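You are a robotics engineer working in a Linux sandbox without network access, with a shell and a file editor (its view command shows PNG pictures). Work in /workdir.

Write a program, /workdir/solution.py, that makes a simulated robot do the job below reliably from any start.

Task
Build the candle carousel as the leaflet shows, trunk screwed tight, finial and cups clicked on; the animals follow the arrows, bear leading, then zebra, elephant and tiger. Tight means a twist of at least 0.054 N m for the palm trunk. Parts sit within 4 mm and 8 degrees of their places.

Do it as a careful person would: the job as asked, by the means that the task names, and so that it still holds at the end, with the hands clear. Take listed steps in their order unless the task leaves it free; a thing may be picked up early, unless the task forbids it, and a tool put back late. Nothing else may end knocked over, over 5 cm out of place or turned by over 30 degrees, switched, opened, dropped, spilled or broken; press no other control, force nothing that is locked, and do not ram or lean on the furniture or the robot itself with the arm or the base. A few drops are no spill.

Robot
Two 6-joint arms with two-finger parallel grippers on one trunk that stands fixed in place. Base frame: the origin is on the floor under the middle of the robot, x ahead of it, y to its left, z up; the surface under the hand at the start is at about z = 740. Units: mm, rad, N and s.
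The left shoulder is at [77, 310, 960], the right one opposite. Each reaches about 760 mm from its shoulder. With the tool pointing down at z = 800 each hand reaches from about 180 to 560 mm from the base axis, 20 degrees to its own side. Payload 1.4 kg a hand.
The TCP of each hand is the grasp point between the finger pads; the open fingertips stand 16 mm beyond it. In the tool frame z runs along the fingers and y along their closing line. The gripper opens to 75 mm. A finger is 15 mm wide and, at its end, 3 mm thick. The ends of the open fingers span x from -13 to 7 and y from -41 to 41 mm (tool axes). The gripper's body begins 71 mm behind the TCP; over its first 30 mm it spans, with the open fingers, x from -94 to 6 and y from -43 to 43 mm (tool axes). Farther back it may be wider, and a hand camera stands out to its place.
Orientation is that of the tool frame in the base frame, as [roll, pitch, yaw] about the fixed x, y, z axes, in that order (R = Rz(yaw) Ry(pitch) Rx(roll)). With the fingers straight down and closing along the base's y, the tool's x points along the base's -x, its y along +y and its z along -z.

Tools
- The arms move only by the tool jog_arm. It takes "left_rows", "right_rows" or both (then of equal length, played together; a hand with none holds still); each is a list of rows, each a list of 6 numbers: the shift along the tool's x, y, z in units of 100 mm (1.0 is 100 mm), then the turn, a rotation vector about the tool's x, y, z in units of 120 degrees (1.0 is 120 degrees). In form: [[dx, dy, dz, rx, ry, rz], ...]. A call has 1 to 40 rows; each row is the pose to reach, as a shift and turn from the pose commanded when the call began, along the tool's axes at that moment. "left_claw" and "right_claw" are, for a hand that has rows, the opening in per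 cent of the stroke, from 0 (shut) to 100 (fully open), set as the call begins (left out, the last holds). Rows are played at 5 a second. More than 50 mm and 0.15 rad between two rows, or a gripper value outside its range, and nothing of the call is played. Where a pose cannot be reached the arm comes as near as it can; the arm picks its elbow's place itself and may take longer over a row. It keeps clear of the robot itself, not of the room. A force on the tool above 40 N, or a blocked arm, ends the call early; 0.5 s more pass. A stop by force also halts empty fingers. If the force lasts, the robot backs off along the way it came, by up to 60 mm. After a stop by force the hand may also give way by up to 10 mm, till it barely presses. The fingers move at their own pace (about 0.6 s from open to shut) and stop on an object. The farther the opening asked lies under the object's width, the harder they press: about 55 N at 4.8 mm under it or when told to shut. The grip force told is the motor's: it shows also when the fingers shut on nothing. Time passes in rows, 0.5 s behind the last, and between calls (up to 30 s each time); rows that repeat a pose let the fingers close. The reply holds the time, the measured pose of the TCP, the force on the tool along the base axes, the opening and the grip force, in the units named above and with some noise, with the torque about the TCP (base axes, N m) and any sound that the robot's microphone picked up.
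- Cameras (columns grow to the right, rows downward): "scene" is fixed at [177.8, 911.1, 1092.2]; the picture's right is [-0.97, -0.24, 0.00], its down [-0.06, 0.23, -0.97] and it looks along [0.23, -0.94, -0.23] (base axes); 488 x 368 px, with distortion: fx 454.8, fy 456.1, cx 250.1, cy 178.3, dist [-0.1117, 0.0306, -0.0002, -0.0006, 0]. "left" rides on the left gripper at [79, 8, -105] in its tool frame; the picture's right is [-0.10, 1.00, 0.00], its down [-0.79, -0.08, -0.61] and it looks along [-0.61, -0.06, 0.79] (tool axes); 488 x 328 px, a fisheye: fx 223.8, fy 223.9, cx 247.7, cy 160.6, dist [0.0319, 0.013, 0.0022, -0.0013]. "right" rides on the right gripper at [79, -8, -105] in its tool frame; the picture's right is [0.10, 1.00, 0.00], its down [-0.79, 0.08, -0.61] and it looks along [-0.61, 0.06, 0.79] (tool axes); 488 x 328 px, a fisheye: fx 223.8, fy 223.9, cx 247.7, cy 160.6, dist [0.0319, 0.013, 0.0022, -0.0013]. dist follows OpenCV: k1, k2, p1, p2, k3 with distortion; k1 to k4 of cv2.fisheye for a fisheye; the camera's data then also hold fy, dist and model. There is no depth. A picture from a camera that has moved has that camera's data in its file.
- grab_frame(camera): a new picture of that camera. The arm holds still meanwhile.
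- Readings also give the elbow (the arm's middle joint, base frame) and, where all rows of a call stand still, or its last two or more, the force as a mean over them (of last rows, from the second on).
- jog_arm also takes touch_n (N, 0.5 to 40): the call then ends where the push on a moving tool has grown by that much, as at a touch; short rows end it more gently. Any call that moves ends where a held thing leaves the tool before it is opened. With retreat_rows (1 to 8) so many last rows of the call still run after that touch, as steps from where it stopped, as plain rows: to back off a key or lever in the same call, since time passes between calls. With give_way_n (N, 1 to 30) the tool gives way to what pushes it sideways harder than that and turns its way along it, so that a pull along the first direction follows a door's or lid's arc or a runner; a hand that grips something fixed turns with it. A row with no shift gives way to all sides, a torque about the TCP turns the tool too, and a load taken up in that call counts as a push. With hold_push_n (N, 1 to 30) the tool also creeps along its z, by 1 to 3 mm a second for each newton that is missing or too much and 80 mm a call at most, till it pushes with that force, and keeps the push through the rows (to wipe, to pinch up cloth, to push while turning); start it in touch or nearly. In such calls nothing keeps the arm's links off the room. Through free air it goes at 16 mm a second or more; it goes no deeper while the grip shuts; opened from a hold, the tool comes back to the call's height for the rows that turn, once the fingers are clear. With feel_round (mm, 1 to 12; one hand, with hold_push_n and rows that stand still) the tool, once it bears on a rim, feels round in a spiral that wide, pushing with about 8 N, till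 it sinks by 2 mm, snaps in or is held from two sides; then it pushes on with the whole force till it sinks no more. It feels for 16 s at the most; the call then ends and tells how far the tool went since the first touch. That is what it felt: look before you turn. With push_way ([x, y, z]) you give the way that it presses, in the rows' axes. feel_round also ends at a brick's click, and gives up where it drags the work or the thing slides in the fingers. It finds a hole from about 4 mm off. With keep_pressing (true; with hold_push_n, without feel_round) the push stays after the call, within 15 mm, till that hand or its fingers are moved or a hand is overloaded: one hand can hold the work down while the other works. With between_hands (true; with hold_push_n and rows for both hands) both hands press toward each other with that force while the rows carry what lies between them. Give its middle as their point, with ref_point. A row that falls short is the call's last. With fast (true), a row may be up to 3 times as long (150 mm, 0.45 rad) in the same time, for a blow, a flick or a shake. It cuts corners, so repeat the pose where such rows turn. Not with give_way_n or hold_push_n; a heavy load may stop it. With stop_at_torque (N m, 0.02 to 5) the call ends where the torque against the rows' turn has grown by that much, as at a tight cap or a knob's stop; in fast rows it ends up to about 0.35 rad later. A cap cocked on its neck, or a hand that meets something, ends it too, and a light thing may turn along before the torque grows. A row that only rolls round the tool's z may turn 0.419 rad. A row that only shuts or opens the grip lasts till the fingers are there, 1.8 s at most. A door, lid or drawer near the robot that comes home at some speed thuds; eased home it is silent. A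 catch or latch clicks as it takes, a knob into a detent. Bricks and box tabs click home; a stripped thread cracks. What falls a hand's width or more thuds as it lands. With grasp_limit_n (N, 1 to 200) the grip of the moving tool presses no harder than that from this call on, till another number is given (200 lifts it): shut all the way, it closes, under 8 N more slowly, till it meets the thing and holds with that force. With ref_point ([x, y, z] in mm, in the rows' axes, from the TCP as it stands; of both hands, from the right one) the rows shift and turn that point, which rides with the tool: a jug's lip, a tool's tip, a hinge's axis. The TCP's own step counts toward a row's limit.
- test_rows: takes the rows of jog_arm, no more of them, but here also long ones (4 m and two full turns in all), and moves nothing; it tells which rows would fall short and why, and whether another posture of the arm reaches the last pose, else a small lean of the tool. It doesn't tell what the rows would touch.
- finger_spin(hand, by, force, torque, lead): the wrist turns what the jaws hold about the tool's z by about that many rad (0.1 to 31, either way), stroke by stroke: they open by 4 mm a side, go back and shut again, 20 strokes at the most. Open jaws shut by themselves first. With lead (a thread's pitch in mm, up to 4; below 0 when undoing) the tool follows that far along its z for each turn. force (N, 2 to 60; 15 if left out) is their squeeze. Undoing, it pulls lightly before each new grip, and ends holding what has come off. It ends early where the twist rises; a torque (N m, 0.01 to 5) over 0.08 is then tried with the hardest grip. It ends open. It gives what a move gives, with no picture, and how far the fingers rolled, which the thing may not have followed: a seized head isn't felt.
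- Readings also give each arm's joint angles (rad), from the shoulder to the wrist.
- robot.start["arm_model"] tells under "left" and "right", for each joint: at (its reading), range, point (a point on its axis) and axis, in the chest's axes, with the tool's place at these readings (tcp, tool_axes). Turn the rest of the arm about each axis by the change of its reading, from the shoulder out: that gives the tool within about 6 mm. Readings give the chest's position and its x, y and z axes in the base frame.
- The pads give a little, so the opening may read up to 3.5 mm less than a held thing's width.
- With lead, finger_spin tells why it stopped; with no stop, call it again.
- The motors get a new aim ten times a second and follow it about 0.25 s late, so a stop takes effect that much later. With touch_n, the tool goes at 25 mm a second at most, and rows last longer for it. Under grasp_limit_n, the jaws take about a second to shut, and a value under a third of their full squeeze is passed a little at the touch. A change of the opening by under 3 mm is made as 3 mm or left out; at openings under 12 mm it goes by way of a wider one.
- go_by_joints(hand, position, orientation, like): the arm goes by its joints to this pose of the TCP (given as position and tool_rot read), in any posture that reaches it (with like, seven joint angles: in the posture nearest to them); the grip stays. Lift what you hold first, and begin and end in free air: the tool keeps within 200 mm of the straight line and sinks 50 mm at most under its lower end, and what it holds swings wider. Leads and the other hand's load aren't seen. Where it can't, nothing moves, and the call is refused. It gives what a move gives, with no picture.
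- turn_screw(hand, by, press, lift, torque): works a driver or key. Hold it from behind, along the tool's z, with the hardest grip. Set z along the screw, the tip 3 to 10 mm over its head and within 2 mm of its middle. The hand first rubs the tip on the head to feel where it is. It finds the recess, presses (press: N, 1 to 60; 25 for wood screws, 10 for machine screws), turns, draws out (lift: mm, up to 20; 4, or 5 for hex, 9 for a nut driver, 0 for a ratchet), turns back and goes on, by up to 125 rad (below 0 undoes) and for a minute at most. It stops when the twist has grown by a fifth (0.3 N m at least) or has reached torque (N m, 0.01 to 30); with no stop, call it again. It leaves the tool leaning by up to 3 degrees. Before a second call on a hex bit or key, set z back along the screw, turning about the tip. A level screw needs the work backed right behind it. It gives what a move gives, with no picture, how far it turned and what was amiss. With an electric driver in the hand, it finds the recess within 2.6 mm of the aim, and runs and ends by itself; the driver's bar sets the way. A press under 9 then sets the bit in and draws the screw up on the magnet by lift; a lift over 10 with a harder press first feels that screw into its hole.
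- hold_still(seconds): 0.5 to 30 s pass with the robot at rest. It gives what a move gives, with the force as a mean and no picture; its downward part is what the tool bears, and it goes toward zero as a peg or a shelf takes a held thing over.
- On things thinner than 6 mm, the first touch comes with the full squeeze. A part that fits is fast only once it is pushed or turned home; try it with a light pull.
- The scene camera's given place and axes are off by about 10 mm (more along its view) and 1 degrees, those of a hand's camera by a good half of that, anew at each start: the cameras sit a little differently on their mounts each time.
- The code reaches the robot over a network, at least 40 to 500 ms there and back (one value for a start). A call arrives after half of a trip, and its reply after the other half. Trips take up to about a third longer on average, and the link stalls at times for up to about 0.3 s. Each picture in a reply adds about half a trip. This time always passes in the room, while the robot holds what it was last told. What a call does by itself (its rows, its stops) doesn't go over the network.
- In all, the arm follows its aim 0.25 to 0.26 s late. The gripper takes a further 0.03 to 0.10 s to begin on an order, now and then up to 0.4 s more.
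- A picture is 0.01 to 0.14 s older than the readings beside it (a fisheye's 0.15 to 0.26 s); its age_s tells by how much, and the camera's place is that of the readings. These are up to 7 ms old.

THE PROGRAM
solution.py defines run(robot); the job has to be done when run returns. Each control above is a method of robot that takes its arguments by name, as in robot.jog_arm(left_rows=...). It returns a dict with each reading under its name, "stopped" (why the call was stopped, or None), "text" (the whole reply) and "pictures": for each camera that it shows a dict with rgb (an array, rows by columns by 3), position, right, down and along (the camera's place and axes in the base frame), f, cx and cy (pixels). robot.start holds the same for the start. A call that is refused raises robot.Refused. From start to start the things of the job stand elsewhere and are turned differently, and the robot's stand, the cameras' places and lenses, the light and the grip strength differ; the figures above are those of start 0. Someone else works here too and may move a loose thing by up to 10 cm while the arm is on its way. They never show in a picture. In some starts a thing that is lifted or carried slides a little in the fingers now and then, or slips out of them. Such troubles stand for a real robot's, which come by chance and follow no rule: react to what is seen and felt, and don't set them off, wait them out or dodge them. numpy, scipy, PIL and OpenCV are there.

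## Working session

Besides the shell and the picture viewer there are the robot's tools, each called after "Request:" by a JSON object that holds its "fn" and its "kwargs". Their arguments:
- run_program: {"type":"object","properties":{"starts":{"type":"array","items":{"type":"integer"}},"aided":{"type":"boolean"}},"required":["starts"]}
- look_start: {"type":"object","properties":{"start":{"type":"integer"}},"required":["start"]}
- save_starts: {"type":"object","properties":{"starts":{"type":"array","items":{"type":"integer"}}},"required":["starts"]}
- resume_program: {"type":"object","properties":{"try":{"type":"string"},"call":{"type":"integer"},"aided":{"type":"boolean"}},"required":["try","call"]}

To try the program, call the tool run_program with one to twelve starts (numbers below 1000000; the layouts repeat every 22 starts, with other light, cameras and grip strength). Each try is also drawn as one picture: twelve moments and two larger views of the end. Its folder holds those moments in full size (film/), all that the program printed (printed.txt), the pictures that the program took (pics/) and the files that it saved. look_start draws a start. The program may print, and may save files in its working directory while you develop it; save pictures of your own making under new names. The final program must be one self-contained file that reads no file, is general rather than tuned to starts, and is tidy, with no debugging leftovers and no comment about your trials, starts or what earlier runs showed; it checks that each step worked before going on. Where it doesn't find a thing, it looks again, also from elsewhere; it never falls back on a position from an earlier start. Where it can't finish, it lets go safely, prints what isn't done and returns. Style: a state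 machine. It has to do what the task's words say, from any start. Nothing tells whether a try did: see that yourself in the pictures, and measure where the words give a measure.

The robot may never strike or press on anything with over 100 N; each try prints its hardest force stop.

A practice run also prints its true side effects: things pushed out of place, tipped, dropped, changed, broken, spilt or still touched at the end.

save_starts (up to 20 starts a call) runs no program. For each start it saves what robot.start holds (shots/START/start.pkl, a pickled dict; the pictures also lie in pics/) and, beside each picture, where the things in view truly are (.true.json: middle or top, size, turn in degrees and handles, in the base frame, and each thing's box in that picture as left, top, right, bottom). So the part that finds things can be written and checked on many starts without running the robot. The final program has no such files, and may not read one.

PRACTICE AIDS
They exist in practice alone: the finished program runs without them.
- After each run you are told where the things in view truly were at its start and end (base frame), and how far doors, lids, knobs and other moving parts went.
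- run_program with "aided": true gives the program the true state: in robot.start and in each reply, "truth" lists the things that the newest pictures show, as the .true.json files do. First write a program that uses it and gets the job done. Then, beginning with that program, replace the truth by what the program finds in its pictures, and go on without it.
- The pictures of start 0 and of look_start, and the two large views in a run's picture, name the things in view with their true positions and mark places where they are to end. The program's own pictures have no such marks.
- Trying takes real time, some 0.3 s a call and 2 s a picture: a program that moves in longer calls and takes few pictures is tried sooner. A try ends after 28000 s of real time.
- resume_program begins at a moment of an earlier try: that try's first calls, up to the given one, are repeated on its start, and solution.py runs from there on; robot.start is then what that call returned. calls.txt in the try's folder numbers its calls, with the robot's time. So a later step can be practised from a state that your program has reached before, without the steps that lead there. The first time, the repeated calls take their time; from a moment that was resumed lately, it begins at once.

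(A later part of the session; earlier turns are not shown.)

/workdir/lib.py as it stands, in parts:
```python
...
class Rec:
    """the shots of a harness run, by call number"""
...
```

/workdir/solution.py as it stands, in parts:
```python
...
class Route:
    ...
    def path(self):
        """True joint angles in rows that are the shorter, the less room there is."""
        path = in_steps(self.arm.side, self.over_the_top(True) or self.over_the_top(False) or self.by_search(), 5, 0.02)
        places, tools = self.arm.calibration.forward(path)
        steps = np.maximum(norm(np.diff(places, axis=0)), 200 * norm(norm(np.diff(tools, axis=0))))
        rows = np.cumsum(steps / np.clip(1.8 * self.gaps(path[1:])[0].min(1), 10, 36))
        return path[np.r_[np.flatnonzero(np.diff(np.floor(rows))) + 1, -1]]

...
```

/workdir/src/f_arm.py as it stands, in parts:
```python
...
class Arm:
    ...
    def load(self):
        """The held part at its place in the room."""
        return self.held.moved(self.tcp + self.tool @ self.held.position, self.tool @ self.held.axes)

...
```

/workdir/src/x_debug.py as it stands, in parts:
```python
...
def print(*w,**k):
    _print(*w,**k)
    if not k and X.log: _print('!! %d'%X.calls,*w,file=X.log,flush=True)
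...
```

View /workdir/v/a.png

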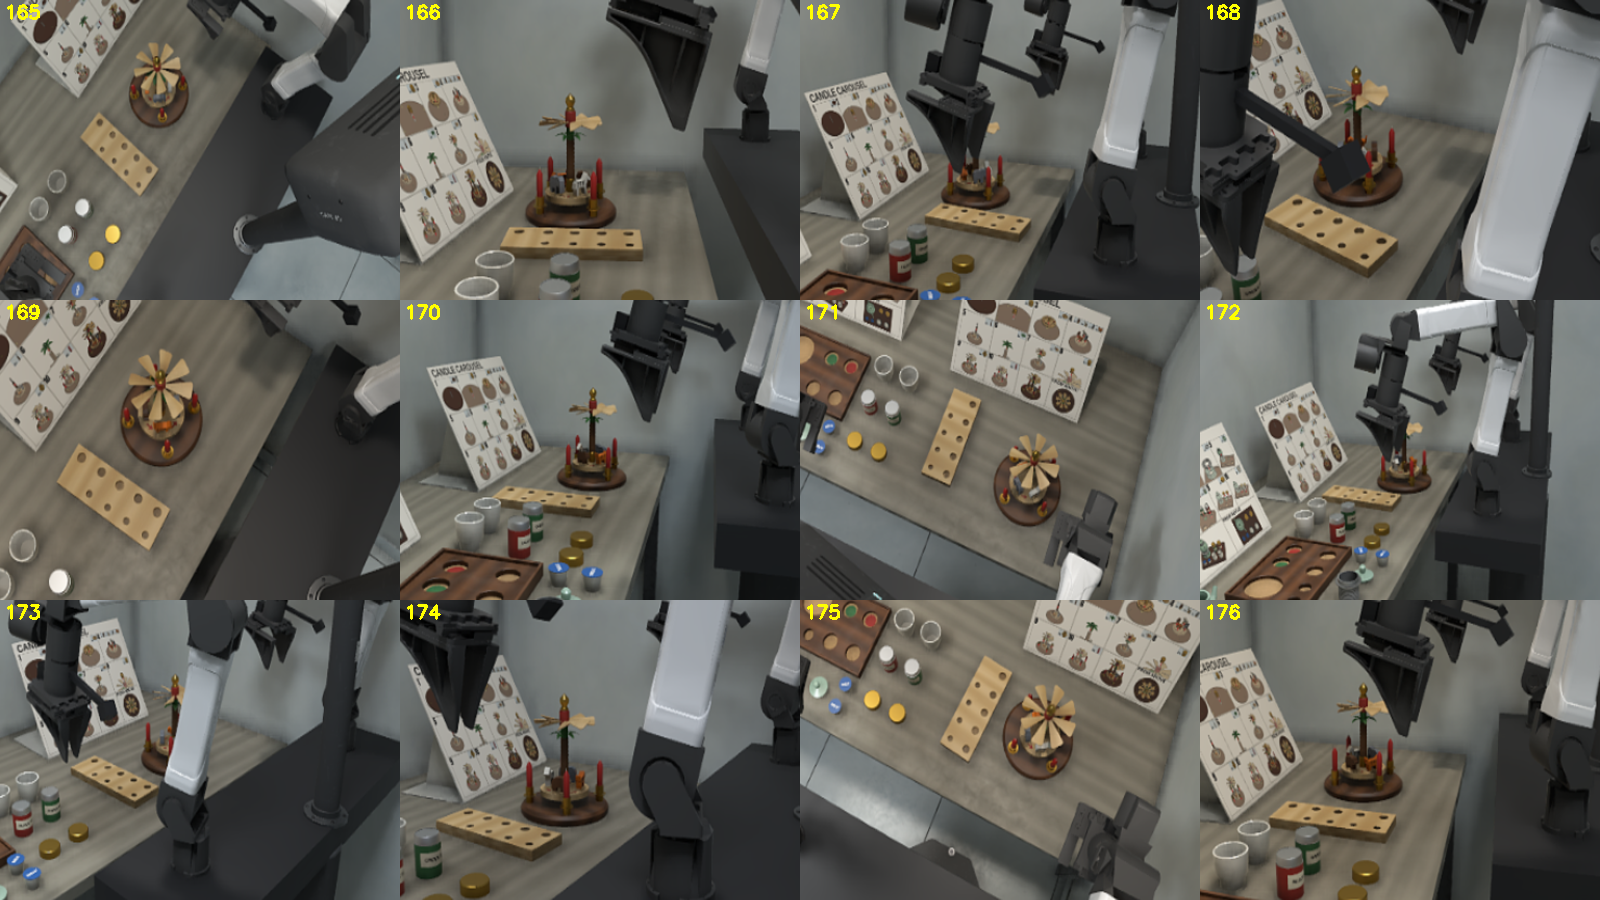

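```bash
cd /workdir; cat > h35.py <<'E'
from lib import *
for d in sorted(glob.glob('runs/05[78]_start*')):
    R=Rec(os.path.basename(d)); seq=[]
    for c in sorted(R.by):
        x=R.by[c]
        if x['tag']=='screw' or (seq and x['tag']=='verify' and c-seq[-1][0]<12):
            T={t['name'].split()[-1]:t for t in x['truth'] or []}
            if 'trunk' in T and 'turntable' in T: seq.append((c,T['trunk']['yaw']-T['turntable']['yaw'],T['trunk']['centre'][2]))
    if not seq: continue
    a=np.array([s[1] for s in seq]); st=-((-np.diff(a)+30)%360-30)
    print(d[5:],'total %.0f = 4 turns + %.0f'%(-st.sum(),-st.sum()-1440),'last steps',(-st[st!=0][-4:]).astype(int),'z',seq[0][2],seq[-1][2])
E
python3 h35.py; diff <(sed -n '/def screw/,/does not get tight/p' src_old9/m_main.py) <(sed -n '/def screw/,/does not get tight/p' solution.py) && echo "screw code unchanged"; for n in 165 168 169 170 173 175; do echo $n $(grep hold_still runs/059_start$n/calls.txt | awk '{printf "%s(%ds) ",$1,$2}'); done
```

```text
057_start124 total 1439 = 4 turns + -1 last steps [109  -1  22  18] z 877.0 873.0
057_start125 total 1440 = 4 turns + 0 last steps [108 107  16  20] z 877.0 873.0
057_start126 total 1440 = 4 turns + 0 last steps [108 108  24  16] z 877.0 873.0
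057_start127 total 1440 = 4 turns + 0 last steps [  1 108  12  19] z 877.0 873.0
057_start128 total 1441 = 4 turns + 1 last steps [107  22   1  18] z 877.0 873.0
057_start130 total 1439 = 4 turns + -1 last steps [-1 17  1 14] z 877.0 873.0
057_start133 total 1439 = 4 turns + -1 last steps [108  -1  24  18] z 877.0 873.0
057_start135 total 1439 = 4 turns + -1 last steps [108 107  25  15] z 877.0 873.0
057_start137 total 1440 = 4 turns + 0 last steps [108  17  -1  19] z 877.0 873.0
058_start132 total 1440 = 4 turns + 0 last steps [  1 106  24  16] z 877.0 873.0
058_start134 total 1440 = 4 turns + 0 last steps [106  23  -1  20] z 877.0 873.0
058_start138 total 1440 = 4 turns + 0 last steps [106  27   1  16] z 877.0 873.0
058_start139 total 1440 = 4 turns + 0 last steps [107  19   1  19] z 877.0 873.0
058_start141 total 1440 = 4 turns + 0 last steps [107 108  28  18] z 877.0 873.0
058_start151 total 1440 = 4 turns + 0 last steps [108 108  14  18] z 877.0 873.0
058_start152 total 1439 = 4 turns + -1 last steps [108 108  14  18] z 877.0 873.0
058_start153 total 1441 = 4 turns + 1 last steps [107 108  30  14] z 877.0 873.0
058_start157 total 1440 = 4 turns + 0 last steps [108   1  32  12] z 877.0 873.0
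058_start158 total 1440 = 4 turns + 0 last steps [108 108  16  18] z 877.0 873.0
screw code unchanged
165 234(423s) 519(1005s) 819(1542s)
168 604(1063s) 611(1074s) 1077(1868s)
169 795(1298s)
170 102(174s) 180(292s) 560(933s) 1115(1830s)
173 320(452s)
175 132(194s) 285(401s)
```

```bash
cd /workdir; ls runs/059_start168/pics | grep png | sed -n '1,8p;150,156p'; sed -n 590,626p runs/059_start168/calls.txt | tr '\n' ';'; python3 - <<'E'
import cv2,glob,numpy as np,json,os
def sheet(run,call,before,after):
    calls=[l.split() for l in open(f'runs/059_start{run}/calls.txt')]
    fs=sorted(glob.glob(f'runs/059_start{run}/pics/*.png')); return fs,calls
fs,calls=sheet(168,604,3,3); print(len(fs),sum(c[3]=='grab_frame' for c in calls),fs[-3:]); print(json.load(open(fs[10][:-3]+'json')).keys())
E
```

```text
000_left.png
000_right.png
000_scene.png
007_right.png
009_right.png
012_right.png
014_right.png
017_right.png
314_right.png
316_right.png
319_left.png
321_left.png
330_right.png
332_right.png
335_right.png
590 1043.2 s grab_frame;591 1045.0 s jog_arm;592 1045.4 s grab_frame;593 1049.9 s jog_arm;594 1051.5 s jog_arm;595 1051.9 s grab_frame;596 1053.7 s jog_arm;597 1054.0 s grab_frame;598 1055.6 s jog_arm;599 1056.0 s grab_frame;600 1057.7 s jog_arm;601 1059.3 s jog_arm;602 1060.5 s jog_arm;603 1061.8 s jog_arm;604 1063.1 s hold_still;605 1065.9 s jog_arm;606 1066.2 s grab_frame;607 1068.5 s jog_arm;608 1068.8 s grab_frame;609 1070.4 s jog_arm;610 1070.7 s grab_frame;611 1074.4 s hold_still;612 1077.5 s jog_arm;613 1078.7 s jog_arm;614 1079.1 s grab_frame;615 1082.1 s jog_arm;616 1082.4 s grab_frame;617 1085.8 s jog_arm;618 1086.1 s grab_frame;619 1089.2 s jog_arm;620 1089.5 s grab_frame;621 1093.6 s jog_arm;622 1094.0 s grab_frame;623 1097.8 s jog_arm;624 1098.1 s grab_frame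;625 1099.5 s jog_arm;626 1103.2 s jog_arm;340 337 ['runs/059_start168/pics/989_right.png', 'runs/059_start168/pics/991_left.png', 'runs/059_start168/pics/993_left.png']
dict_keys(['position', 'right', 'down', 'along', 'f', 'cx', 'cy', 'fy', 'dist', 'model', 'age_s'])
```

```bash
cd /workdir; cat > h36.py <<'E'
import cv2,glob,numpy as np,sys,os
rows=[]
for a in sys.argv[1:]:
    run,cs=a.split(':'); row=[]
    have={int(os.path.basename(f).split('_')[0]):f for f in glob.glob(f'runs/059_start{run}/pics/*.png')}
    for c in map(int,cs.split(',')):
        k=max(x for x in have if x<=c); im=cv2.resize(cv2.imread(have[k]),(400,269),interpolation=cv2.INTER_AREA); cv2.putText(im,f'{run}:{k}',(4,18),0,.6,(0,255,255),2); row.append(im)
    rows.append(np.hstack(row))
cv2.imwrite('v/a.png',np.vstack(rows))
E
python3 h36.py 168:595,599,610,614 173:200,318,319,326 165:810,815,818,830
```

```text
(no output)
```

View /workdir/v/a.png

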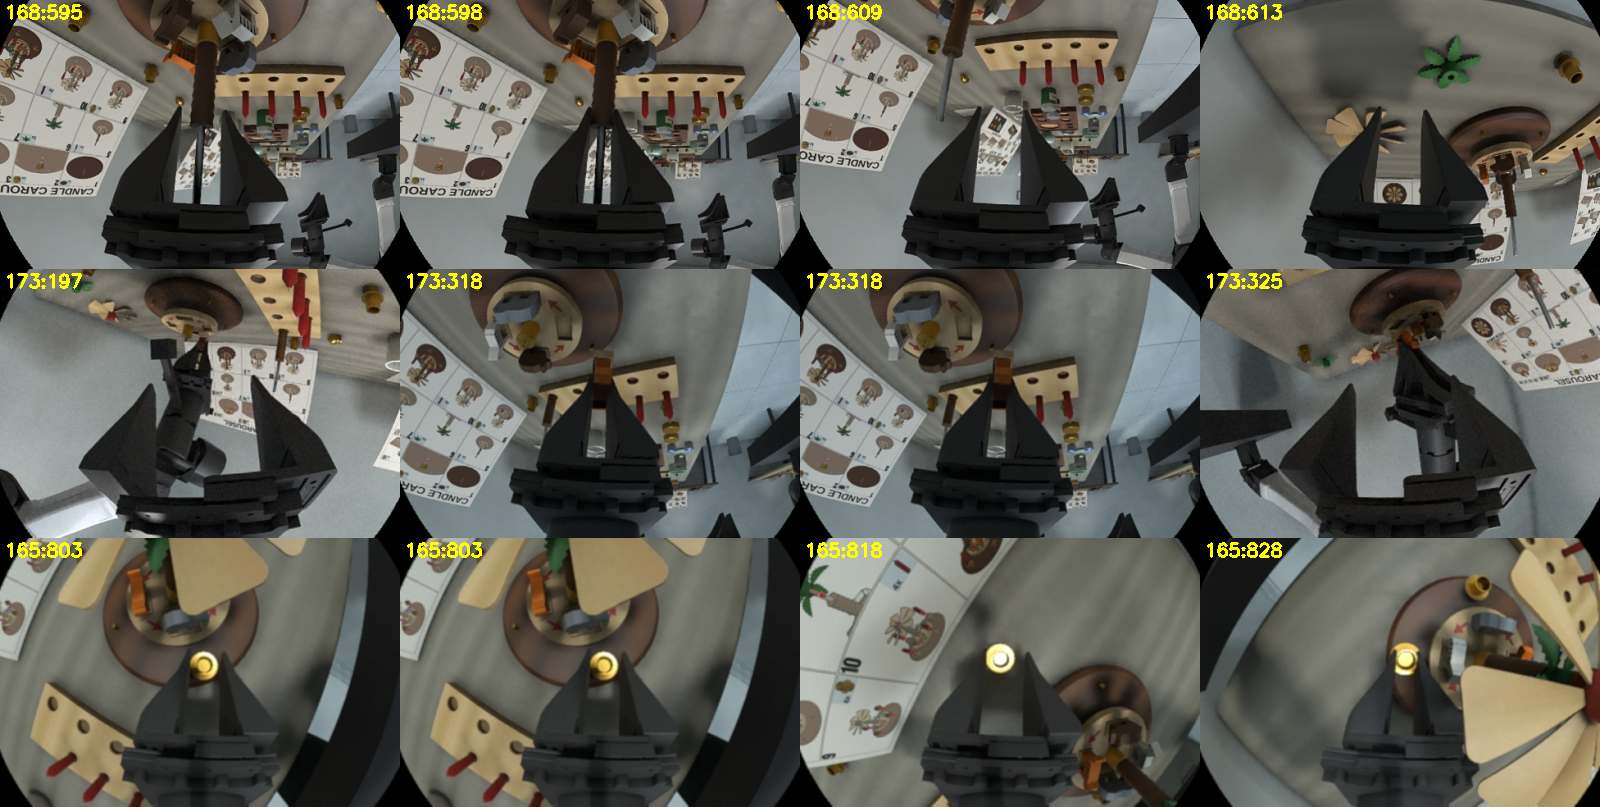

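```bash
cd /workdir; cat > h36.py <<'E'
import cv2,glob,numpy as np,sys,os
rows=[]
for a in sys.argv[1:]:
    run,c,*offs=a.split(':'); row=[]
    fs=sorted(glob.glob(f'runs/059_start{run}/pics/*.png'),key=lambda f:int(os.path.basename(f).split('_')[0]))[3:]
    gs=[int(l.split()[0]) for l in open(f'runs/059_start{run}/calls.txt') if 'grab_frame' in l]; assert len(fs)==len(gs),(len(fs),len(gs))
    i=max(k for k,g in enumerate(gs) if g<=int(c))
    for o in map(int,offs[0].split(',')):
        im=cv2.resize(cv2.imread(fs[i+o]),(400,269),interpolation=cv2.INTER_AREA); cv2.putText(im,f'{run}:{gs[i+o]}',(4,18),0,.6,(0,255,255),2); row.append(im)
    rows.append(np.hstack(row))
cv2.imwrite('v/a.png',np.vstack(rows))
E
python3 h36.py 168:604:-1,0,1,3 165:519:-2,0,1,3 169:795:-2,0,1,3 175:285:-2,0,1,3; grep -n -B3 -A3 hold_still runs/059_start173/calls.txt | tr '\n' ';'
```

```text
317-317 448.6 s grab_frame;318-318 451.2 s jog_arm;319-319 451.3 s grab_frame;320:320 452.5 s hold_still;321-321 455.2 s jog_arm;322-322 456.2 s jog_arm;323-323 456.3 s grab_frame;
```

View /workdir/v/a.png

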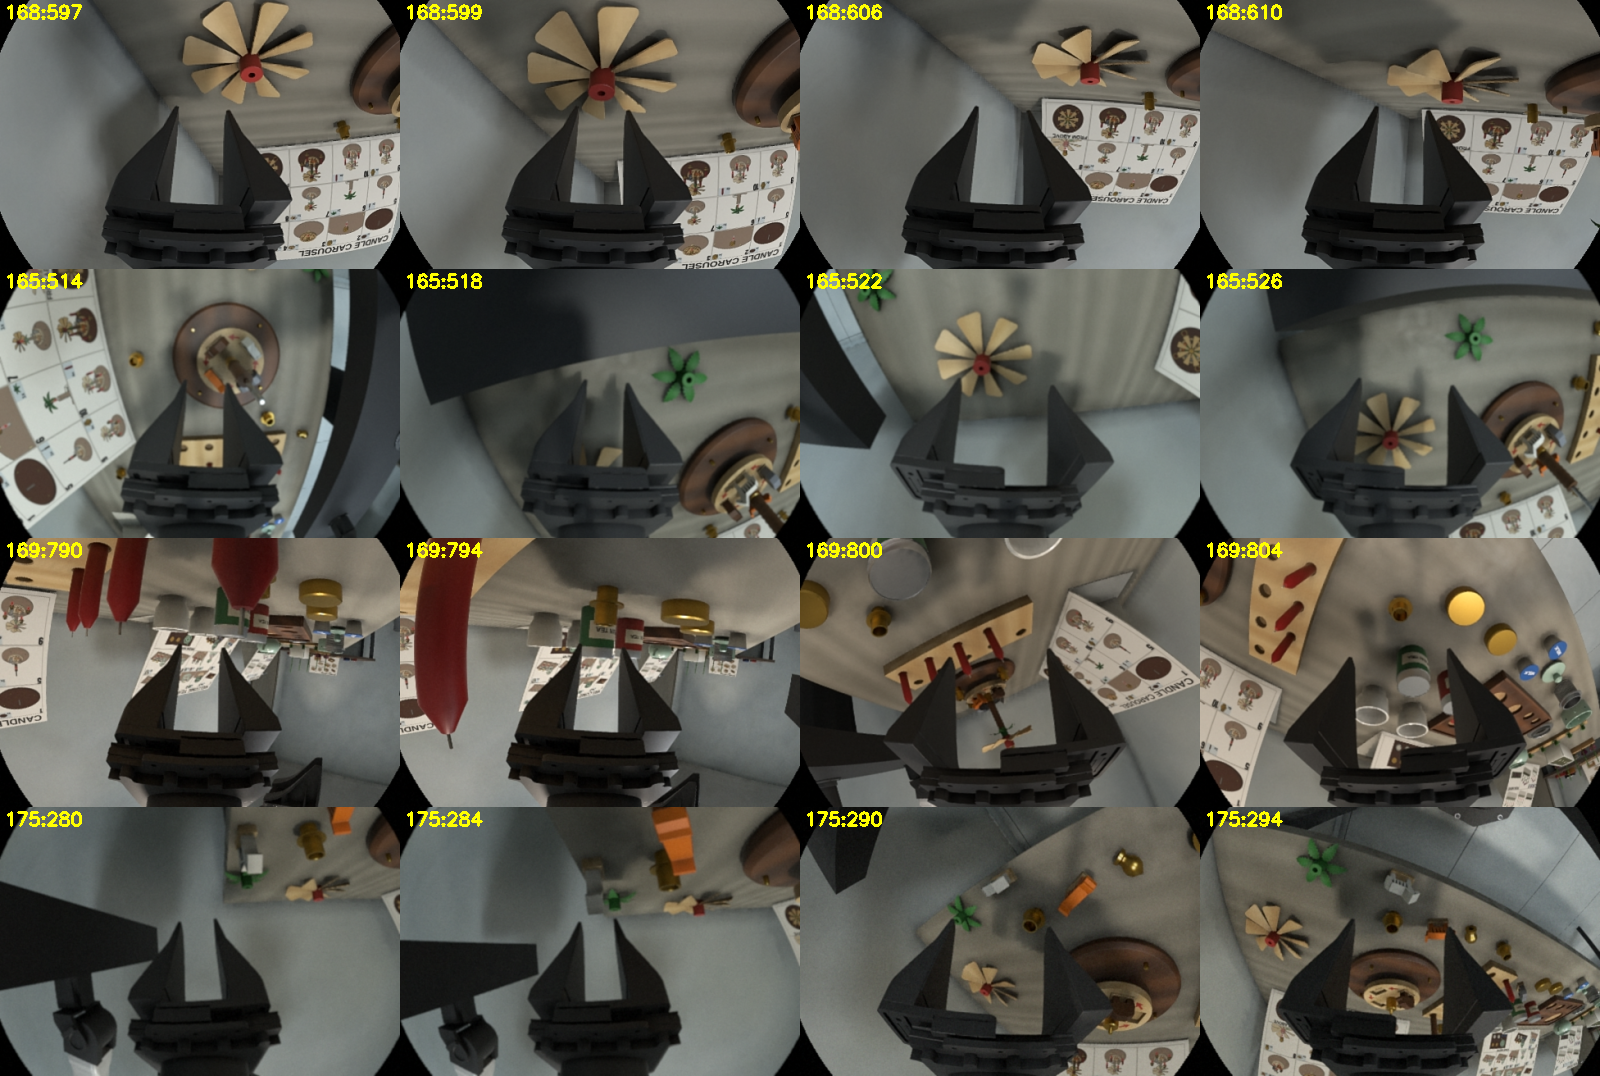

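Request:
{"fn": "run_program", "kwargs": {"starts": [177,178,179,180,181,182,183,184,185,186]}}

```text
start 177: the program ran to its end; ended at 1722 s after 1193 calls; force stops 0; side effects: none; picture: runs/060_start177/film.png
truly, at the start (base frame, mm): carousel base middle [533.0, -115.0, 770.0], turned -90.0 degrees; brass collar middle [387.0, -69.0, 748.0], turned 5.0 degrees; carousel turntable middle [649.0, -323.0, 761.0], turned 143.0 degrees; wooden tiger middle [705.0, -144.0, 758.0], turned -90.0 degrees; wooden elephant middle [391.0, -5.0, 760.0], turned 88.0 degrees; wooden zebra middle [367.0, -197.0, 763.0], turned 148.0 degrees; wooden bear middle [372.0, -135.0, 758.0], turned 81.0 degrees; palm crown middle [356.0, -275.0, 751.0], turned 81.0 degrees; carousel fan middle [483.0, -344.0, 754.0], turned 92.0 degrees; thin red candle middle [443.0, 110.0, 779.0], turned 90.0 degrees; thin red candle middle [493.0, 110.0, 779.0], turned 90.0 degrees; thin red candle middle [543.0, 110.0, 779.0], turned 90.0 degrees; thin red candle middle [593.0, 110.0, 779.0], turned 90.0 degrees; palm trunk middle [648.0, 60.0, 813.0], turned 90.0 degrees; brass finial middle [443.0, 178.0, 750.0], turned 121.0 degrees; candle cup middle [744.0, 88.0, 755.0], turned 102.0 degrees
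truly, at the end (base frame, mm): carousel base middle [485.0, -157.0, 770.0], turned -90.0 degrees; carousel turntable middle [485.0, -157.0, 795.0], turned -56.0 degrees; wooden tiger middle [465.0, -128.0, 796.0], turned -146.0 degrees; wooden elephant middle [456.0, -179.0, 798.0], turned -56.0 degrees; wooden zebra middle [506.0, -186.0, 801.0], turned 34.0 degrees; wooden bear middle [514.0, -135.0, 796.0], turned 124.0 degrees; palm crown middle [485.0, -157.0, 889.0], turned 98.0 degrees; carousel fan middle [485.0, -157.0, 914.0], turned 113.0 degrees; thin red candle middle [430.0, -212.0, 803.0], turned 71.0 degrees; thin red candle middle [430.0, -102.0, 803.0], turned 39.0 degrees; thin red candle middle [540.0, -102.0, 803.0], turned 19.0 degrees; thin red candle middle [540.0, -213.0, 803.0], turned 120.0 degrees; palm trunk middle [485.0, -157.0, 873.0], turned -126.0 degrees; brass finial middle [485.0, -157.0, 942.0], turned 144.0 degrees; candle cup middle [540.0, -102.0, 773.0], turned 108.0 degrees; candle cup middle [540.0, -213.0, 773.0], turned 113.0 degrees
insert: the base is not where it was
the carousel is built

start 178: the program ran to its end; ended at 2009 s after 1211 calls; force stops 0; side effects: none; picture: runs/060_start178/film.png
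truly, at the start (base frame, mm): carousel base middle [524.0, -205.0, 770.0], turned -91.0 degrees; brass collar middle [446.0, -347.0, 748.0], turned -161.0 degrees; carousel turntable middle [586.0, -382.0, 761.0], turned 99.0 degrees; wooden tiger middle [307.0, -84.0, 758.0], turned -169.0 degrees; wooden elephant middle [371.0, 100.0, 760.0], turned -180.0 degrees; wooden zebra middle [331.0, -252.0, 763.0], turned 70.0 degrees; wooden bear middle [572.0, 93.0, 758.0], turned 107.0 degrees; palm crown middle [346.0, -344.0, 751.0], turned 108.0 degrees; carousel fan middle [406.0, -462.0, 754.0], turned 91.0 degrees; thin red candle middle [393.0, 10.0, 779.0], turned 90.0 degrees; thin red candle middle [443.0, 10.0, 779.0], turned 90.0 degrees; thin red candle middle [493.0, 10.0, 779.0], turned 90.0 degrees; thin red candle middle [543.0, 10.0, 779.0], turned 90.0 degrees; palm trunk middle [598.0, -40.0, 813.0], turned 90.0 degrees; brass finial middle [679.0, 58.0, 750.0], turned 130.0 degrees; candle cup middle [358.0, -17.0, 757.0], turned 1.0 degrees
truly, at the end (base frame, mm): carousel base middle [525.0, -205.0, 770.0], turned -90.0 degrees; carousel turntable middle [525.0, -205.0, 795.0], turned -63.0 degrees; wooden tiger middle [493.0, -222.0, 796.0], turned -63.0 degrees; wooden elephant middle [543.0, -236.0, 798.0], turned 28.0 degrees; wooden zebra middle [556.0, -187.0, 801.0], turned 117.0 degrees; wooden bear middle [507.0, -174.0, 796.0], turned -153.0 degrees; palm crown middle [525.0, -205.0, 889.0], turned 130.0 degrees; carousel fan middle [525.0, -205.0, 914.0], turned 130.0 degrees; thin red candle middle [580.0, -150.0, 803.0], turned 52.0 degrees; thin red candle middle [580.0, -260.0, 803.0], turned 51.0 degrees; thin red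 candle middle [470.0, -261.0, 803.0], turned 60.0 degrees; thin red candle middle [470.0, -150.0, 803.0], turned 60.0 degrees; palm trunk middle [525.0, -205.0, 873.0], turned -132.0 degrees; brass finial middle [525.0, -205.0, 942.0], turned 145.0 degrees; candle cup middle [470.0, -150.0, 773.0], turned -2.0 degrees; candle cup middle [470.0, -261.0, 773.0], turned -161.0 degrees
insert: no room for the left hand at the cup
the carousel is built

start 179: the program ran to its end; ended at 1760 s after 1188 calls; force stops 0; side effects: none; picture: runs/060_start179/film.png
truly, at the start (base frame, mm): carousel base middle [562.0, -134.0, 770.0], turned -179.0 degrees; brass collar middle [350.0, -154.0, 748.0], turned 176.0 degrees; carousel turntable middle [627.0, -386.0, 761.0], turned -66.0 degrees; wooden tiger middle [438.0, 146.0, 758.0], turned 133.0 degrees; wooden elephant middle [342.0, 52.0, 760.0], turned -77.0 degrees; wooden zebra middle [423.0, -130.0, 763.0], turned 58.0 degrees; wooden bear middle [399.0, -275.0, 758.0], turned 110.0 degrees; palm crown middle [346.0, -383.0, 751.0], turned -70.0 degrees; carousel fan middle [478.0, -410.0, 754.0], turned 100.0 degrees; thin red candle middle [443.0, 60.0, 779.0], turned 90.0 degrees; thin red candle middle [493.0, 60.0, 779.0], turned 90.0 degrees; thin red candle middle [543.0, 60.0, 779.0], turned 90.0 degrees; thin red candle middle [593.0, 60.0, 779.0], turned 90.0 degrees; palm trunk middle [648.0, 10.0, 813.0], turned 90.0 degrees; brass finial middle [659.0, 106.0, 750.0], turned -18.0 degrees; candle cup middle [384.0, -41.0, 755.0], turned -65.0 degrees
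truly, at the end (base frame, mm): carousel base middle [507.0, -171.0, 770.0], turned -177.0 degrees; carousel turntable middle [507.0, -171.0, 795.0], turned 126.0 degrees; wooden tiger middle [529.0, -200.0, 796.0], turned 36.0 degrees; wooden elephant middle [535.0, -148.0, 798.0], turned 125.0 degrees; wooden zebra middle [485.0, -143.0, 801.0], turned -144.0 degrees; wooden bear middle [480.0, -194.0, 796.0], turned -54.0 degrees; palm crown middle [507.0, -171.0, 889.0], turned -24.0 degrees; carousel fan middle [507.0, -171.0, 914.0], turned 136.0 degrees; thin red candle middle [565.0, -223.0, 803.0], turned 62.0 degrees; thin red candle middle [449.0, -118.0, 803.0], turned 43.0 degrees; thin red candle middle [455.0, -228.0, 803.0], turned 82.0 degrees; thin red candle middle [560.0, -113.0, 803.0], turned 23.0 degrees; palm trunk middle [507.0, -171.0, 873.0], turned -115.0 degrees; brass finial middle [507.0, -171.0, 942.0], turned -121.0 degrees; candle cup middle [450.0, -118.0, 773.0], turned -58.0 degrees; candle cup middle [565.0, -223.0, 773.0], turned 150.0 degrees
click: the cup is not where it was
the carousel is built

start 180: the program ran to its end; ended at 1968 s after 1227 calls; force stops 0; side effects: none; picture: runs/060_start180/film.png
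truly, at the start (base frame, mm): carousel base middle [573.0, -123.0, 770.0], turned -89.0 degrees; brass collar middle [556.0, -255.0, 748.0], turned -131.0 degrees; carousel turntable middle [686.0, -362.0, 761.0], turned -77.0 degrees; wooden tiger middle [454.0, 182.0, 758.0], turned 82.0 degrees; wooden elephant middle [385.0, -14.0, 760.0], turned -113.0 degrees; wooden zebra middle [420.0, -338.0, 763.0], turned 133.0 degrees; wooden bear middle [384.0, 103.0, 758.0], turned -11.0 degrees; palm crown middle [421.0, -227.0, 751.0], turned -97.0 degrees; carousel fan middle [530.0, -362.0, 754.0], turned 95.0 degrees; thin red candle middle [451.0, 117.0, 779.0], turned 86.0 degrees; thin red candle middle [501.0, 113.0, 779.0], turned 86.0 degrees; thin red candle middle [551.0, 110.0, 779.0], turned 86.0 degrees; thin red candle middle [601.0, 106.0, 779.0], turned 86.0 degrees; palm trunk middle [652.0, 52.0, 813.0], turned 86.0 degrees; brass finial middle [728.0, -174.0, 750.0], turned -75.0 degrees; candle cup middle [375.0, -76.0, 755.0], turned 101.0 degrees
truly, at the end (base frame, mm): carousel base middle [508.0, -169.0, 770.0], turned -81.0 degrees; carousel turntable middle [508.0, -169.0, 795.0], turned 119.0 degrees; wooden tiger middle [491.0, -138.0, 796.0], turned -151.0 degrees; wooden elephant middle [478.0, -189.0, 798.0], turned -61.0 degrees; wooden zebra middle [528.0, -200.0, 801.0], turned 29.0 degrees; wooden bear middle [539.0, -150.0, 796.0], turned 119.0 degrees; palm crown middle [508.0, -169.0, 889.0], turned -99.0 degrees; carousel fan middle [508.0, -169.0, 914.0], turned 120.0 degrees; thin red candle middle [571.0, -216.0, 803.0], turned 56.0 degrees; thin red candle middle [462.0, -232.0, 803.0], turned 65.0 degrees; thin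 red candle middle [445.0, -124.0, 803.0], turned 59.0 degrees; thin red candle middle [554.0, -106.0, 803.0], turned 31.0 degrees; palm trunk middle [508.0, -169.0, 873.0], turned -125.0 degrees; brass finial middle [508.0, -169.0, 942.0], turned 115.0 degrees; candle cup middle [462.0, -232.0, 773.0], turned 112.0 degrees; candle cup middle [554.0, -106.0, 773.0], turned 153.0 degrees
insert: stopped in row 7 (right hand): the held thing left the tool; the commanded pose is now the measured one
the collar has slipped out of the fingers
insert: the base is not where it was
pick: the fan is not where it was
the carousel is built

start 181: the program ran to its end; ended at 1795 s after 1066 calls; force stops 0; side effects: none; picture: runs/060_start181/film.png
truly, at the start (base frame, mm): carousel base middle [533.0, -115.0, 770.0], turned -90.0 degrees; brass collar middle [330.0, -66.0, 748.0], turned 66.0 degrees; carousel turntable middle [639.0, -297.0, 761.0], turned -78.0 degrees; wooden tiger middle [393.0, -49.0, 758.0], turned 99.0 degrees; wooden elephant middle [348.0, 158.0, 760.0], turned -55.0 degrees; wooden zebra middle [321.0, 30.0, 763.0], turned 88.0 degrees; wooden bear middle [388.0, -145.0, 758.0], turned 34.0 degrees; palm crown middle [376.0, -209.0, 751.0], turned -180.0 degrees; carousel fan middle [489.0, -347.0, 754.0], turned 93.0 degrees; thin red candle middle [443.0, 110.0, 779.0], turned 90.0 degrees; thin red candle middle [493.0, 110.0, 779.0], turned 90.0 degrees; thin red candle middle [543.0, 110.0, 779.0], turned 90.0 degrees; thin red candle middle [593.0, 110.0, 779.0], turned 90.0 degrees; palm trunk middle [648.0, 60.0, 813.0], turned 90.0 degrees; brass finial middle [542.0, 21.0, 750.0], turned 170.0 degrees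; candle cup middle [442.0, 192.0, 755.0], turned -74.0 degrees
truly, at the end (base frame, mm): carousel base middle [495.0, -140.0, 770.0], turned -88.0 degrees; carousel turntable middle [495.0, -140.0, 795.0], turned 135.0 degrees; wooden tiger middle [470.0, -166.0, 796.0], turned -45.0 degrees; wooden elephant middle [521.0, -164.0, 798.0], turned 46.0 degrees; wooden zebra middle [519.0, -114.0, 801.0], turned 135.0 degrees; wooden bear middle [468.0, -117.0, 796.0], turned -135.0 degrees; palm crown middle [495.0, -140.0, 889.0], turned -175.0 degrees; carousel fan middle [495.0, -140.0, 914.0], turned 130.0 degrees; thin red candle middle [548.0, -83.0, 803.0], turned 32.0 degrees; thin red candle middle [438.0, -87.0, 803.0], turned 42.0 degrees; thin red candle middle [441.0, -198.0, 803.0], turned 78.0 degrees; thin red candle middle [552.0, -193.0, 803.0], turned 131.0 degrees; palm trunk middle [495.0, -140.0, 873.0], turned -113.0 degrees; brass finial middle [495.0, -140.0, 942.0], turned 161.0 degrees; candle cup middle [552.0, -194.0, 773.0], turned -31.0 degrees; candle cup middle [438.0, -87.0, 773.0], turned 109.0 degrees
the carousel is built

start 182: the program ran to its end; ended at 1873 s after 1064 calls; force stops 0; side effects: none; picture: runs/060_start182/film.png
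truly, at the start (base frame, mm): carousel base middle [483.0, -115.0, 770.0], turned -90.0 degrees; brass collar middle [349.0, -45.0, 748.0], turned -84.0 degrees; carousel turntable middle [570.0, -316.0, 761.0], turned -75.0 degrees; wooden tiger middle [500.0, 193.0, 758.0], turned -96.0 degrees; wooden elephant middle [296.0, -66.0, 760.0], turned 102.0 degrees; wooden zebra middle [299.0, -418.0, 763.0], turned 20.0 degrees; wooden bear middle [307.0, 75.0, 758.0], turned -154.0 degrees; palm crown middle [309.0, -167.0, 751.0], turned -123.0 degrees; carousel fan middle [423.0, -355.0, 754.0], turned 105.0 degrees; thin red candle middle [381.0, 110.0, 779.0], turned 91.0 degrees; thin red candle middle [431.0, 110.0, 779.0], turned 91.0 degrees; thin red candle middle [481.0, 111.0, 779.0], turned 91.0 degrees; thin red candle middle [531.0, 112.0, 779.0], turned 91.0 degrees; palm trunk middle [586.0, 63.0, 813.0], turned 91.0 degrees; brass finial middle [554.0, 51.0, 768.0], turned 82.0 degrees; candle cup middle [271.0, 14.0, 755.0], turned 96.0 degrees
truly, at the end (base frame, mm): carousel base middle [483.0, -115.0, 770.0], turned -90.0 degrees; carousel turntable middle [483.0, -115.0, 795.0], turned 132.0 degrees; wooden tiger middle [507.0, -141.0, 796.0], turned 43.0 degrees; wooden elephant middle [508.0, -89.0, 798.0], turned 132.0 degrees; wooden zebra middle [458.0, -90.0, 801.0], turned -138.0 degrees; wooden bear middle [459.0, -141.0, 796.0], turned -48.0 degrees; palm crown middle [483.0, -115.0, 889.0], turned -119.0 degrees; carousel fan middle [483.0, -115.0, 914.0], turned 132.0 degrees; thin red candle middle [538.0, -170.0, 803.0], turned -160.0 degrees; thin red candle middle [427.0, -170.0, 803.0], turned 61.0 degrees; thin red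 candle middle [427.0, -60.0, 803.0], turned 51.0 degrees; thin red candle middle [538.0, -59.0, 803.0], turned 18.0 degrees; palm trunk middle [483.0, -115.0, 873.0], turned -136.0 degrees; brass finial middle [483.0, -115.0, 942.0], turned -144.0 degrees; candle cup middle [538.0, -170.0, 773.0], turned 23.0 degrees; candle cup middle [538.0, -60.0, 773.0], turned 41.0 degrees
pick: the crown is not where it was
insert: no room for the left hand at the finial
the carousel is built

start 183: the program ran to its end; ended at 1765 s after 1144 calls; force stops 0; side effects: none; picture: runs/060_start183/film.png
truly, at the start (base frame, mm): carousel base middle [461.0, -80.0, 770.0], turned -88.0 degrees; brass collar middle [605.0, -174.0, 748.0], turned -50.0 degrees; carousel turntable middle [572.0, -299.0, 761.0], turned -71.0 degrees; wooden tiger middle [296.0, -366.0, 758.0], turned -29.0 degrees; wooden elephant middle [292.0, 167.0, 760.0], turned 45.0 degrees; wooden zebra middle [388.0, -234.0, 763.0], turned 5.0 degrees; wooden bear middle [305.0, 41.0, 758.0], turned 84.0 degrees; palm crown middle [291.0, -158.0, 751.0], turned 122.0 degrees; carousel fan middle [423.0, -350.0, 754.0], turned 93.0 degrees; thin red candle middle [393.0, 110.0, 779.0], turned 90.0 degrees; thin red candle middle [443.0, 110.0, 779.0], turned 90.0 degrees; thin red candle middle [493.0, 110.0, 779.0], turned 90.0 degrees; thin red candle middle [543.0, 110.0, 779.0], turned 90.0 degrees; palm trunk middle [598.0, 60.0, 813.0], turned 90.0 degrees; brass finial middle [606.0, -49.0, 750.0], turned 92.0 degrees; candle cup middle [393.0, 60.0, 763.0], turned 90.0 degrees
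truly, at the end (base frame, mm): carousel base middle [460.0, -79.0, 770.0], turned -87.0 degrees; carousel turntable middle [460.0, -79.0, 795.0], turned 133.0 degrees; wooden tiger middle [485.0, -105.0, 796.0], turned 43.0 degrees; wooden elephant middle [486.0, -53.0, 798.0], turned 133.0 degrees; wooden zebra middle [435.0, -54.0, 801.0], turned -137.0 degrees; wooden bear middle [436.0, -106.0, 796.0], turned -47.0 degrees; palm crown middle [461.0, -79.0, 889.0], turned 103.0 degrees; carousel fan middle [460.0, -79.0, 914.0], turned 134.0 degrees; thin red candle middle [517.0, -131.0, 803.0], turned -148.0 degrees; thin red candle middle [402.0, -26.0, 803.0], turned 53.0 degrees; thin red candle middle [407.0, -137.0, 803.0], turned 92.0 degrees; thin red candle middle [512.0, -21.0, 803.0], turned 13.0 degrees; palm trunk middle [460.0, -79.0, 873.0], turned -146.0 degrees; brass finial middle [460.0, -79.0, 942.0], turned -162.0 degrees; candle cup middle [407.0, -137.0, 773.0], turned 70.0 degrees; candle cup middle [402.0, -26.0, 773.0], turned 19.0 degrees
the carousel is built

start 184: the program ran to its end; ended at 2051 s after 1279 calls; force stops 0; side effects: none; picture: runs/060_start184/film.png
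truly, at the start (base frame, mm): carousel base middle [433.0, -115.0, 770.0], turned -90.0 degrees; brass collar middle [294.0, -89.0, 748.0], turned 34.0 degrees; carousel turntable middle [532.0, -309.0, 761.0], turned -76.0 degrees; wooden tiger middle [291.0, 67.0, 758.0], turned 83.0 degrees; wooden elephant middle [614.0, 178.0, 760.0], turned 120.0 degrees; wooden zebra middle [239.0, 199.0, 763.0], turned -63.0 degrees; wooden bear middle [518.0, 172.0, 758.0], turned -119.0 degrees; palm crown middle [271.0, -259.0, 751.0], turned 110.0 degrees; carousel fan middle [362.0, -360.0, 754.0], turned 94.0 degrees; thin red candle middle [345.0, 107.0, 779.0], turned 92.0 degrees; thin red candle middle [395.0, 109.0, 779.0], turned 92.0 degrees; thin red candle middle [445.0, 110.0, 779.0], turned 92.0 degrees; thin red candle middle [495.0, 112.0, 779.0], turned 92.0 degrees; palm trunk middle [551.0, 64.0, 813.0], turned 92.0 degrees; brass finial middle [279.0, -27.0, 750.0], turned -153.0 degrees; candle cup middle [724.0, 111.0, 755.0], turned 60.0 degrees
truly, at the end (base frame, mm): carousel base middle [433.0, -115.0, 770.0], turned -90.0 degrees; carousel turntable middle [433.0, -115.0, 795.0], turned 133.0 degrees; wooden tiger middle [459.0, -90.0, 796.0], turned 132.0 degrees; wooden elephant middle [408.0, -90.0, 798.0], turned -137.0 degrees; wooden zebra middle [409.0, -141.0, 801.0], turned -47.0 degrees; wooden bear middle [459.0, -140.0, 796.0], turned 43.0 degrees; palm crown middle [433.0, -115.0, 889.0], turned 133.0 degrees; carousel fan middle [433.0, -115.0, 914.0], turned 140.0 degrees; thin red candle middle [488.0, -170.0, 803.0], turned -139.0 degrees; thin red candle middle [377.0, -170.0, 803.0], turned 73.0 degrees; thin red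 candle middle [378.0, -60.0, 803.0], turned 42.0 degrees; thin red candle middle [488.0, -59.0, 803.0], turned 10.0 degrees; palm trunk middle [433.0, -115.0, 873.0], turned -145.0 degrees; brass finial middle [433.0, -115.0, 942.0], turned -165.0 degrees; candle cup middle [488.0, -170.0, 773.0], turned -56.0 degrees; candle cup middle [378.0, -170.0, 773.0], turned -95.0 degrees
pick: the fan is not where it was
verify: the cup is not where it was
the carousel is built

start 185: the program ran to its end; ended at 1625 s after 1113 calls; force stops 0; side effects: none; picture: runs/060_start185/film.png
truly, at the start (base frame, mm): carousel base middle [533.0, -165.0, 770.0], turned -90.0 degrees; brass collar middle [664.0, -122.0, 748.0], turned -54.0 degrees; carousel turntable middle [638.0, -370.0, 761.0], turned -100.0 degrees; wooden tiger middle [353.0, -391.0, 758.0], turned 90.0 degrees; wooden elephant middle [353.0, -122.0, 760.0], turned 122.0 degrees; wooden zebra middle [443.0, 94.0, 763.0], turned 65.0 degrees; wooden bear middle [454.0, 151.0, 758.0], turned 20.0 degrees; palm crown middle [371.0, -256.0, 751.0], turned -151.0 degrees; carousel fan middle [472.0, -437.0, 754.0], turned 175.0 degrees; thin red candle middle [412.0, 21.0, 779.0], turned 93.0 degrees; thin red candle middle [462.0, 24.0, 779.0], turned 93.0 degrees; thin red candle middle [512.0, 27.0, 779.0], turned 93.0 degrees; thin red candle middle [562.0, 30.0, 779.0], turned 93.0 degrees; palm trunk middle [619.0, -16.0, 813.0], turned 93.0 degrees; brass finial middle [613.0, 148.0, 750.0], turned 43.0 degrees; candle cup middle [572.0, 91.0, 755.0], turned 157.0 degrees
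truly, at the end (base frame, mm): carousel base middle [532.0, -166.0, 770.0], turned -90.0 degrees; carousel turntable middle [532.0, -166.0, 795.0], turned 131.0 degrees; wooden tiger middle [506.0, -190.0, 796.0], turned -49.0 degrees; wooden elephant middle [557.0, -191.0, 798.0], turned 41.0 degrees; wooden zebra middle [558.0, -141.0, 801.0], turned 131.0 degrees; wooden bear middle [507.0, -141.0, 796.0], turned -139.0 degrees; palm crown middle [532.0, -166.0, 889.0], turned -137.0 degrees; carousel fan middle [532.0, -166.0, 914.0], turned -143.0 degrees; thin red candle middle [588.0, -221.0, 803.0], turned -144.0 degrees; thin red candle middle [587.0, -110.0, 803.0], turned 63.0 degrees; thin red candle middle [477.0, -111.0, 803.0], turned 102.0 degrees; thin red candle middle [477.0, -221.0, 803.0], turned 105.0 degrees; palm trunk middle [532.0, -166.0, 873.0], turned -124.0 degrees; brass finial middle [532.0, -166.0, 942.0], turned 117.0 degrees; candle cup middle [587.0, -221.0, 773.0], turned -88.0 degrees; candle cup middle [587.0, -110.0, 773.0], turned -162.0 degrees
the carousel is built

start 186: the program ran to its end; ended at 1939 s after 1009 calls; force stops 0; side effects: none; picture: runs/060_start186/film.png
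truly, at the start (base frame, mm): carousel base middle [433.0, -115.0, 770.0], turned -90.0 degrees; brass collar middle [355.0, -245.0, 748.0], turned 118.0 degrees; carousel turntable middle [556.0, -384.0, 761.0], turned 95.0 degrees; wooden tiger middle [368.0, 178.0, 758.0], turned 9.0 degrees; wooden elephant middle [629.0, 182.0, 760.0], turned 52.0 degrees; wooden zebra middle [260.0, -157.0, 763.0], turned 68.0 degrees; wooden bear middle [292.0, -47.0, 758.0], turned -60.0 degrees; palm crown middle [284.0, -294.0, 751.0], turned 97.0 degrees; carousel fan middle [407.0, -352.0, 754.0], turned 95.0 degrees; thin red candle middle [318.0, 106.0, 779.0], turned 84.0 degrees; thin red candle middle [368.0, 101.0, 779.0], turned 84.0 degrees; thin red candle middle [417.0, 96.0, 779.0], turned 84.0 degrees; thin red candle middle [467.0, 91.0, 779.0], turned 84.0 degrees; palm trunk middle [517.0, 36.0, 813.0], turned 84.0 degrees; brass finial middle [492.0, 175.0, 750.0], turned 9.0 degrees; candle cup middle [603.0, 104.0, 755.0], turned -146.0 degrees
truly, at the end (base frame, mm): carousel base middle [433.0, -115.0, 770.0], turned -90.0 degrees; carousel turntable middle [433.0, -115.0, 795.0], turned -47.0 degrees; wooden tiger middle [458.0, -141.0, 796.0], turned 43.0 degrees; wooden elephant middle [458.0, -89.0, 798.0], turned 133.0 degrees; wooden zebra middle [407.0, -90.0, 801.0], turned -137.0 degrees; wooden bear middle [409.0, -141.0, 796.0], turned -47.0 degrees; palm crown middle [433.0, -115.0, 889.0], turned 84.0 degrees; carousel fan middle [433.0, -115.0, 914.0], turned 139.0 degrees; thin red candle middle [488.0, -60.0, 803.0], turned -95.0 degrees; thin red candle middle [488.0, -170.0, 803.0], turned 64.0 degrees; thin red candle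 middle [378.0, -170.0, 803.0], turned 76.0 degrees; thin red candle middle [377.0, -60.0, 803.0], turned 54.0 degrees; palm trunk middle [433.0, -115.0, 873.0], turned -141.0 degrees; brass finial middle [433.0, -115.0, 942.0], turned 117.0 degrees; candle cup middle [488.0, -60.0, 773.0], turned 124.0 degrees; candle cup middle [377.0, -60.0, 773.0], turned 98.0 degrees
the carousel is built
```

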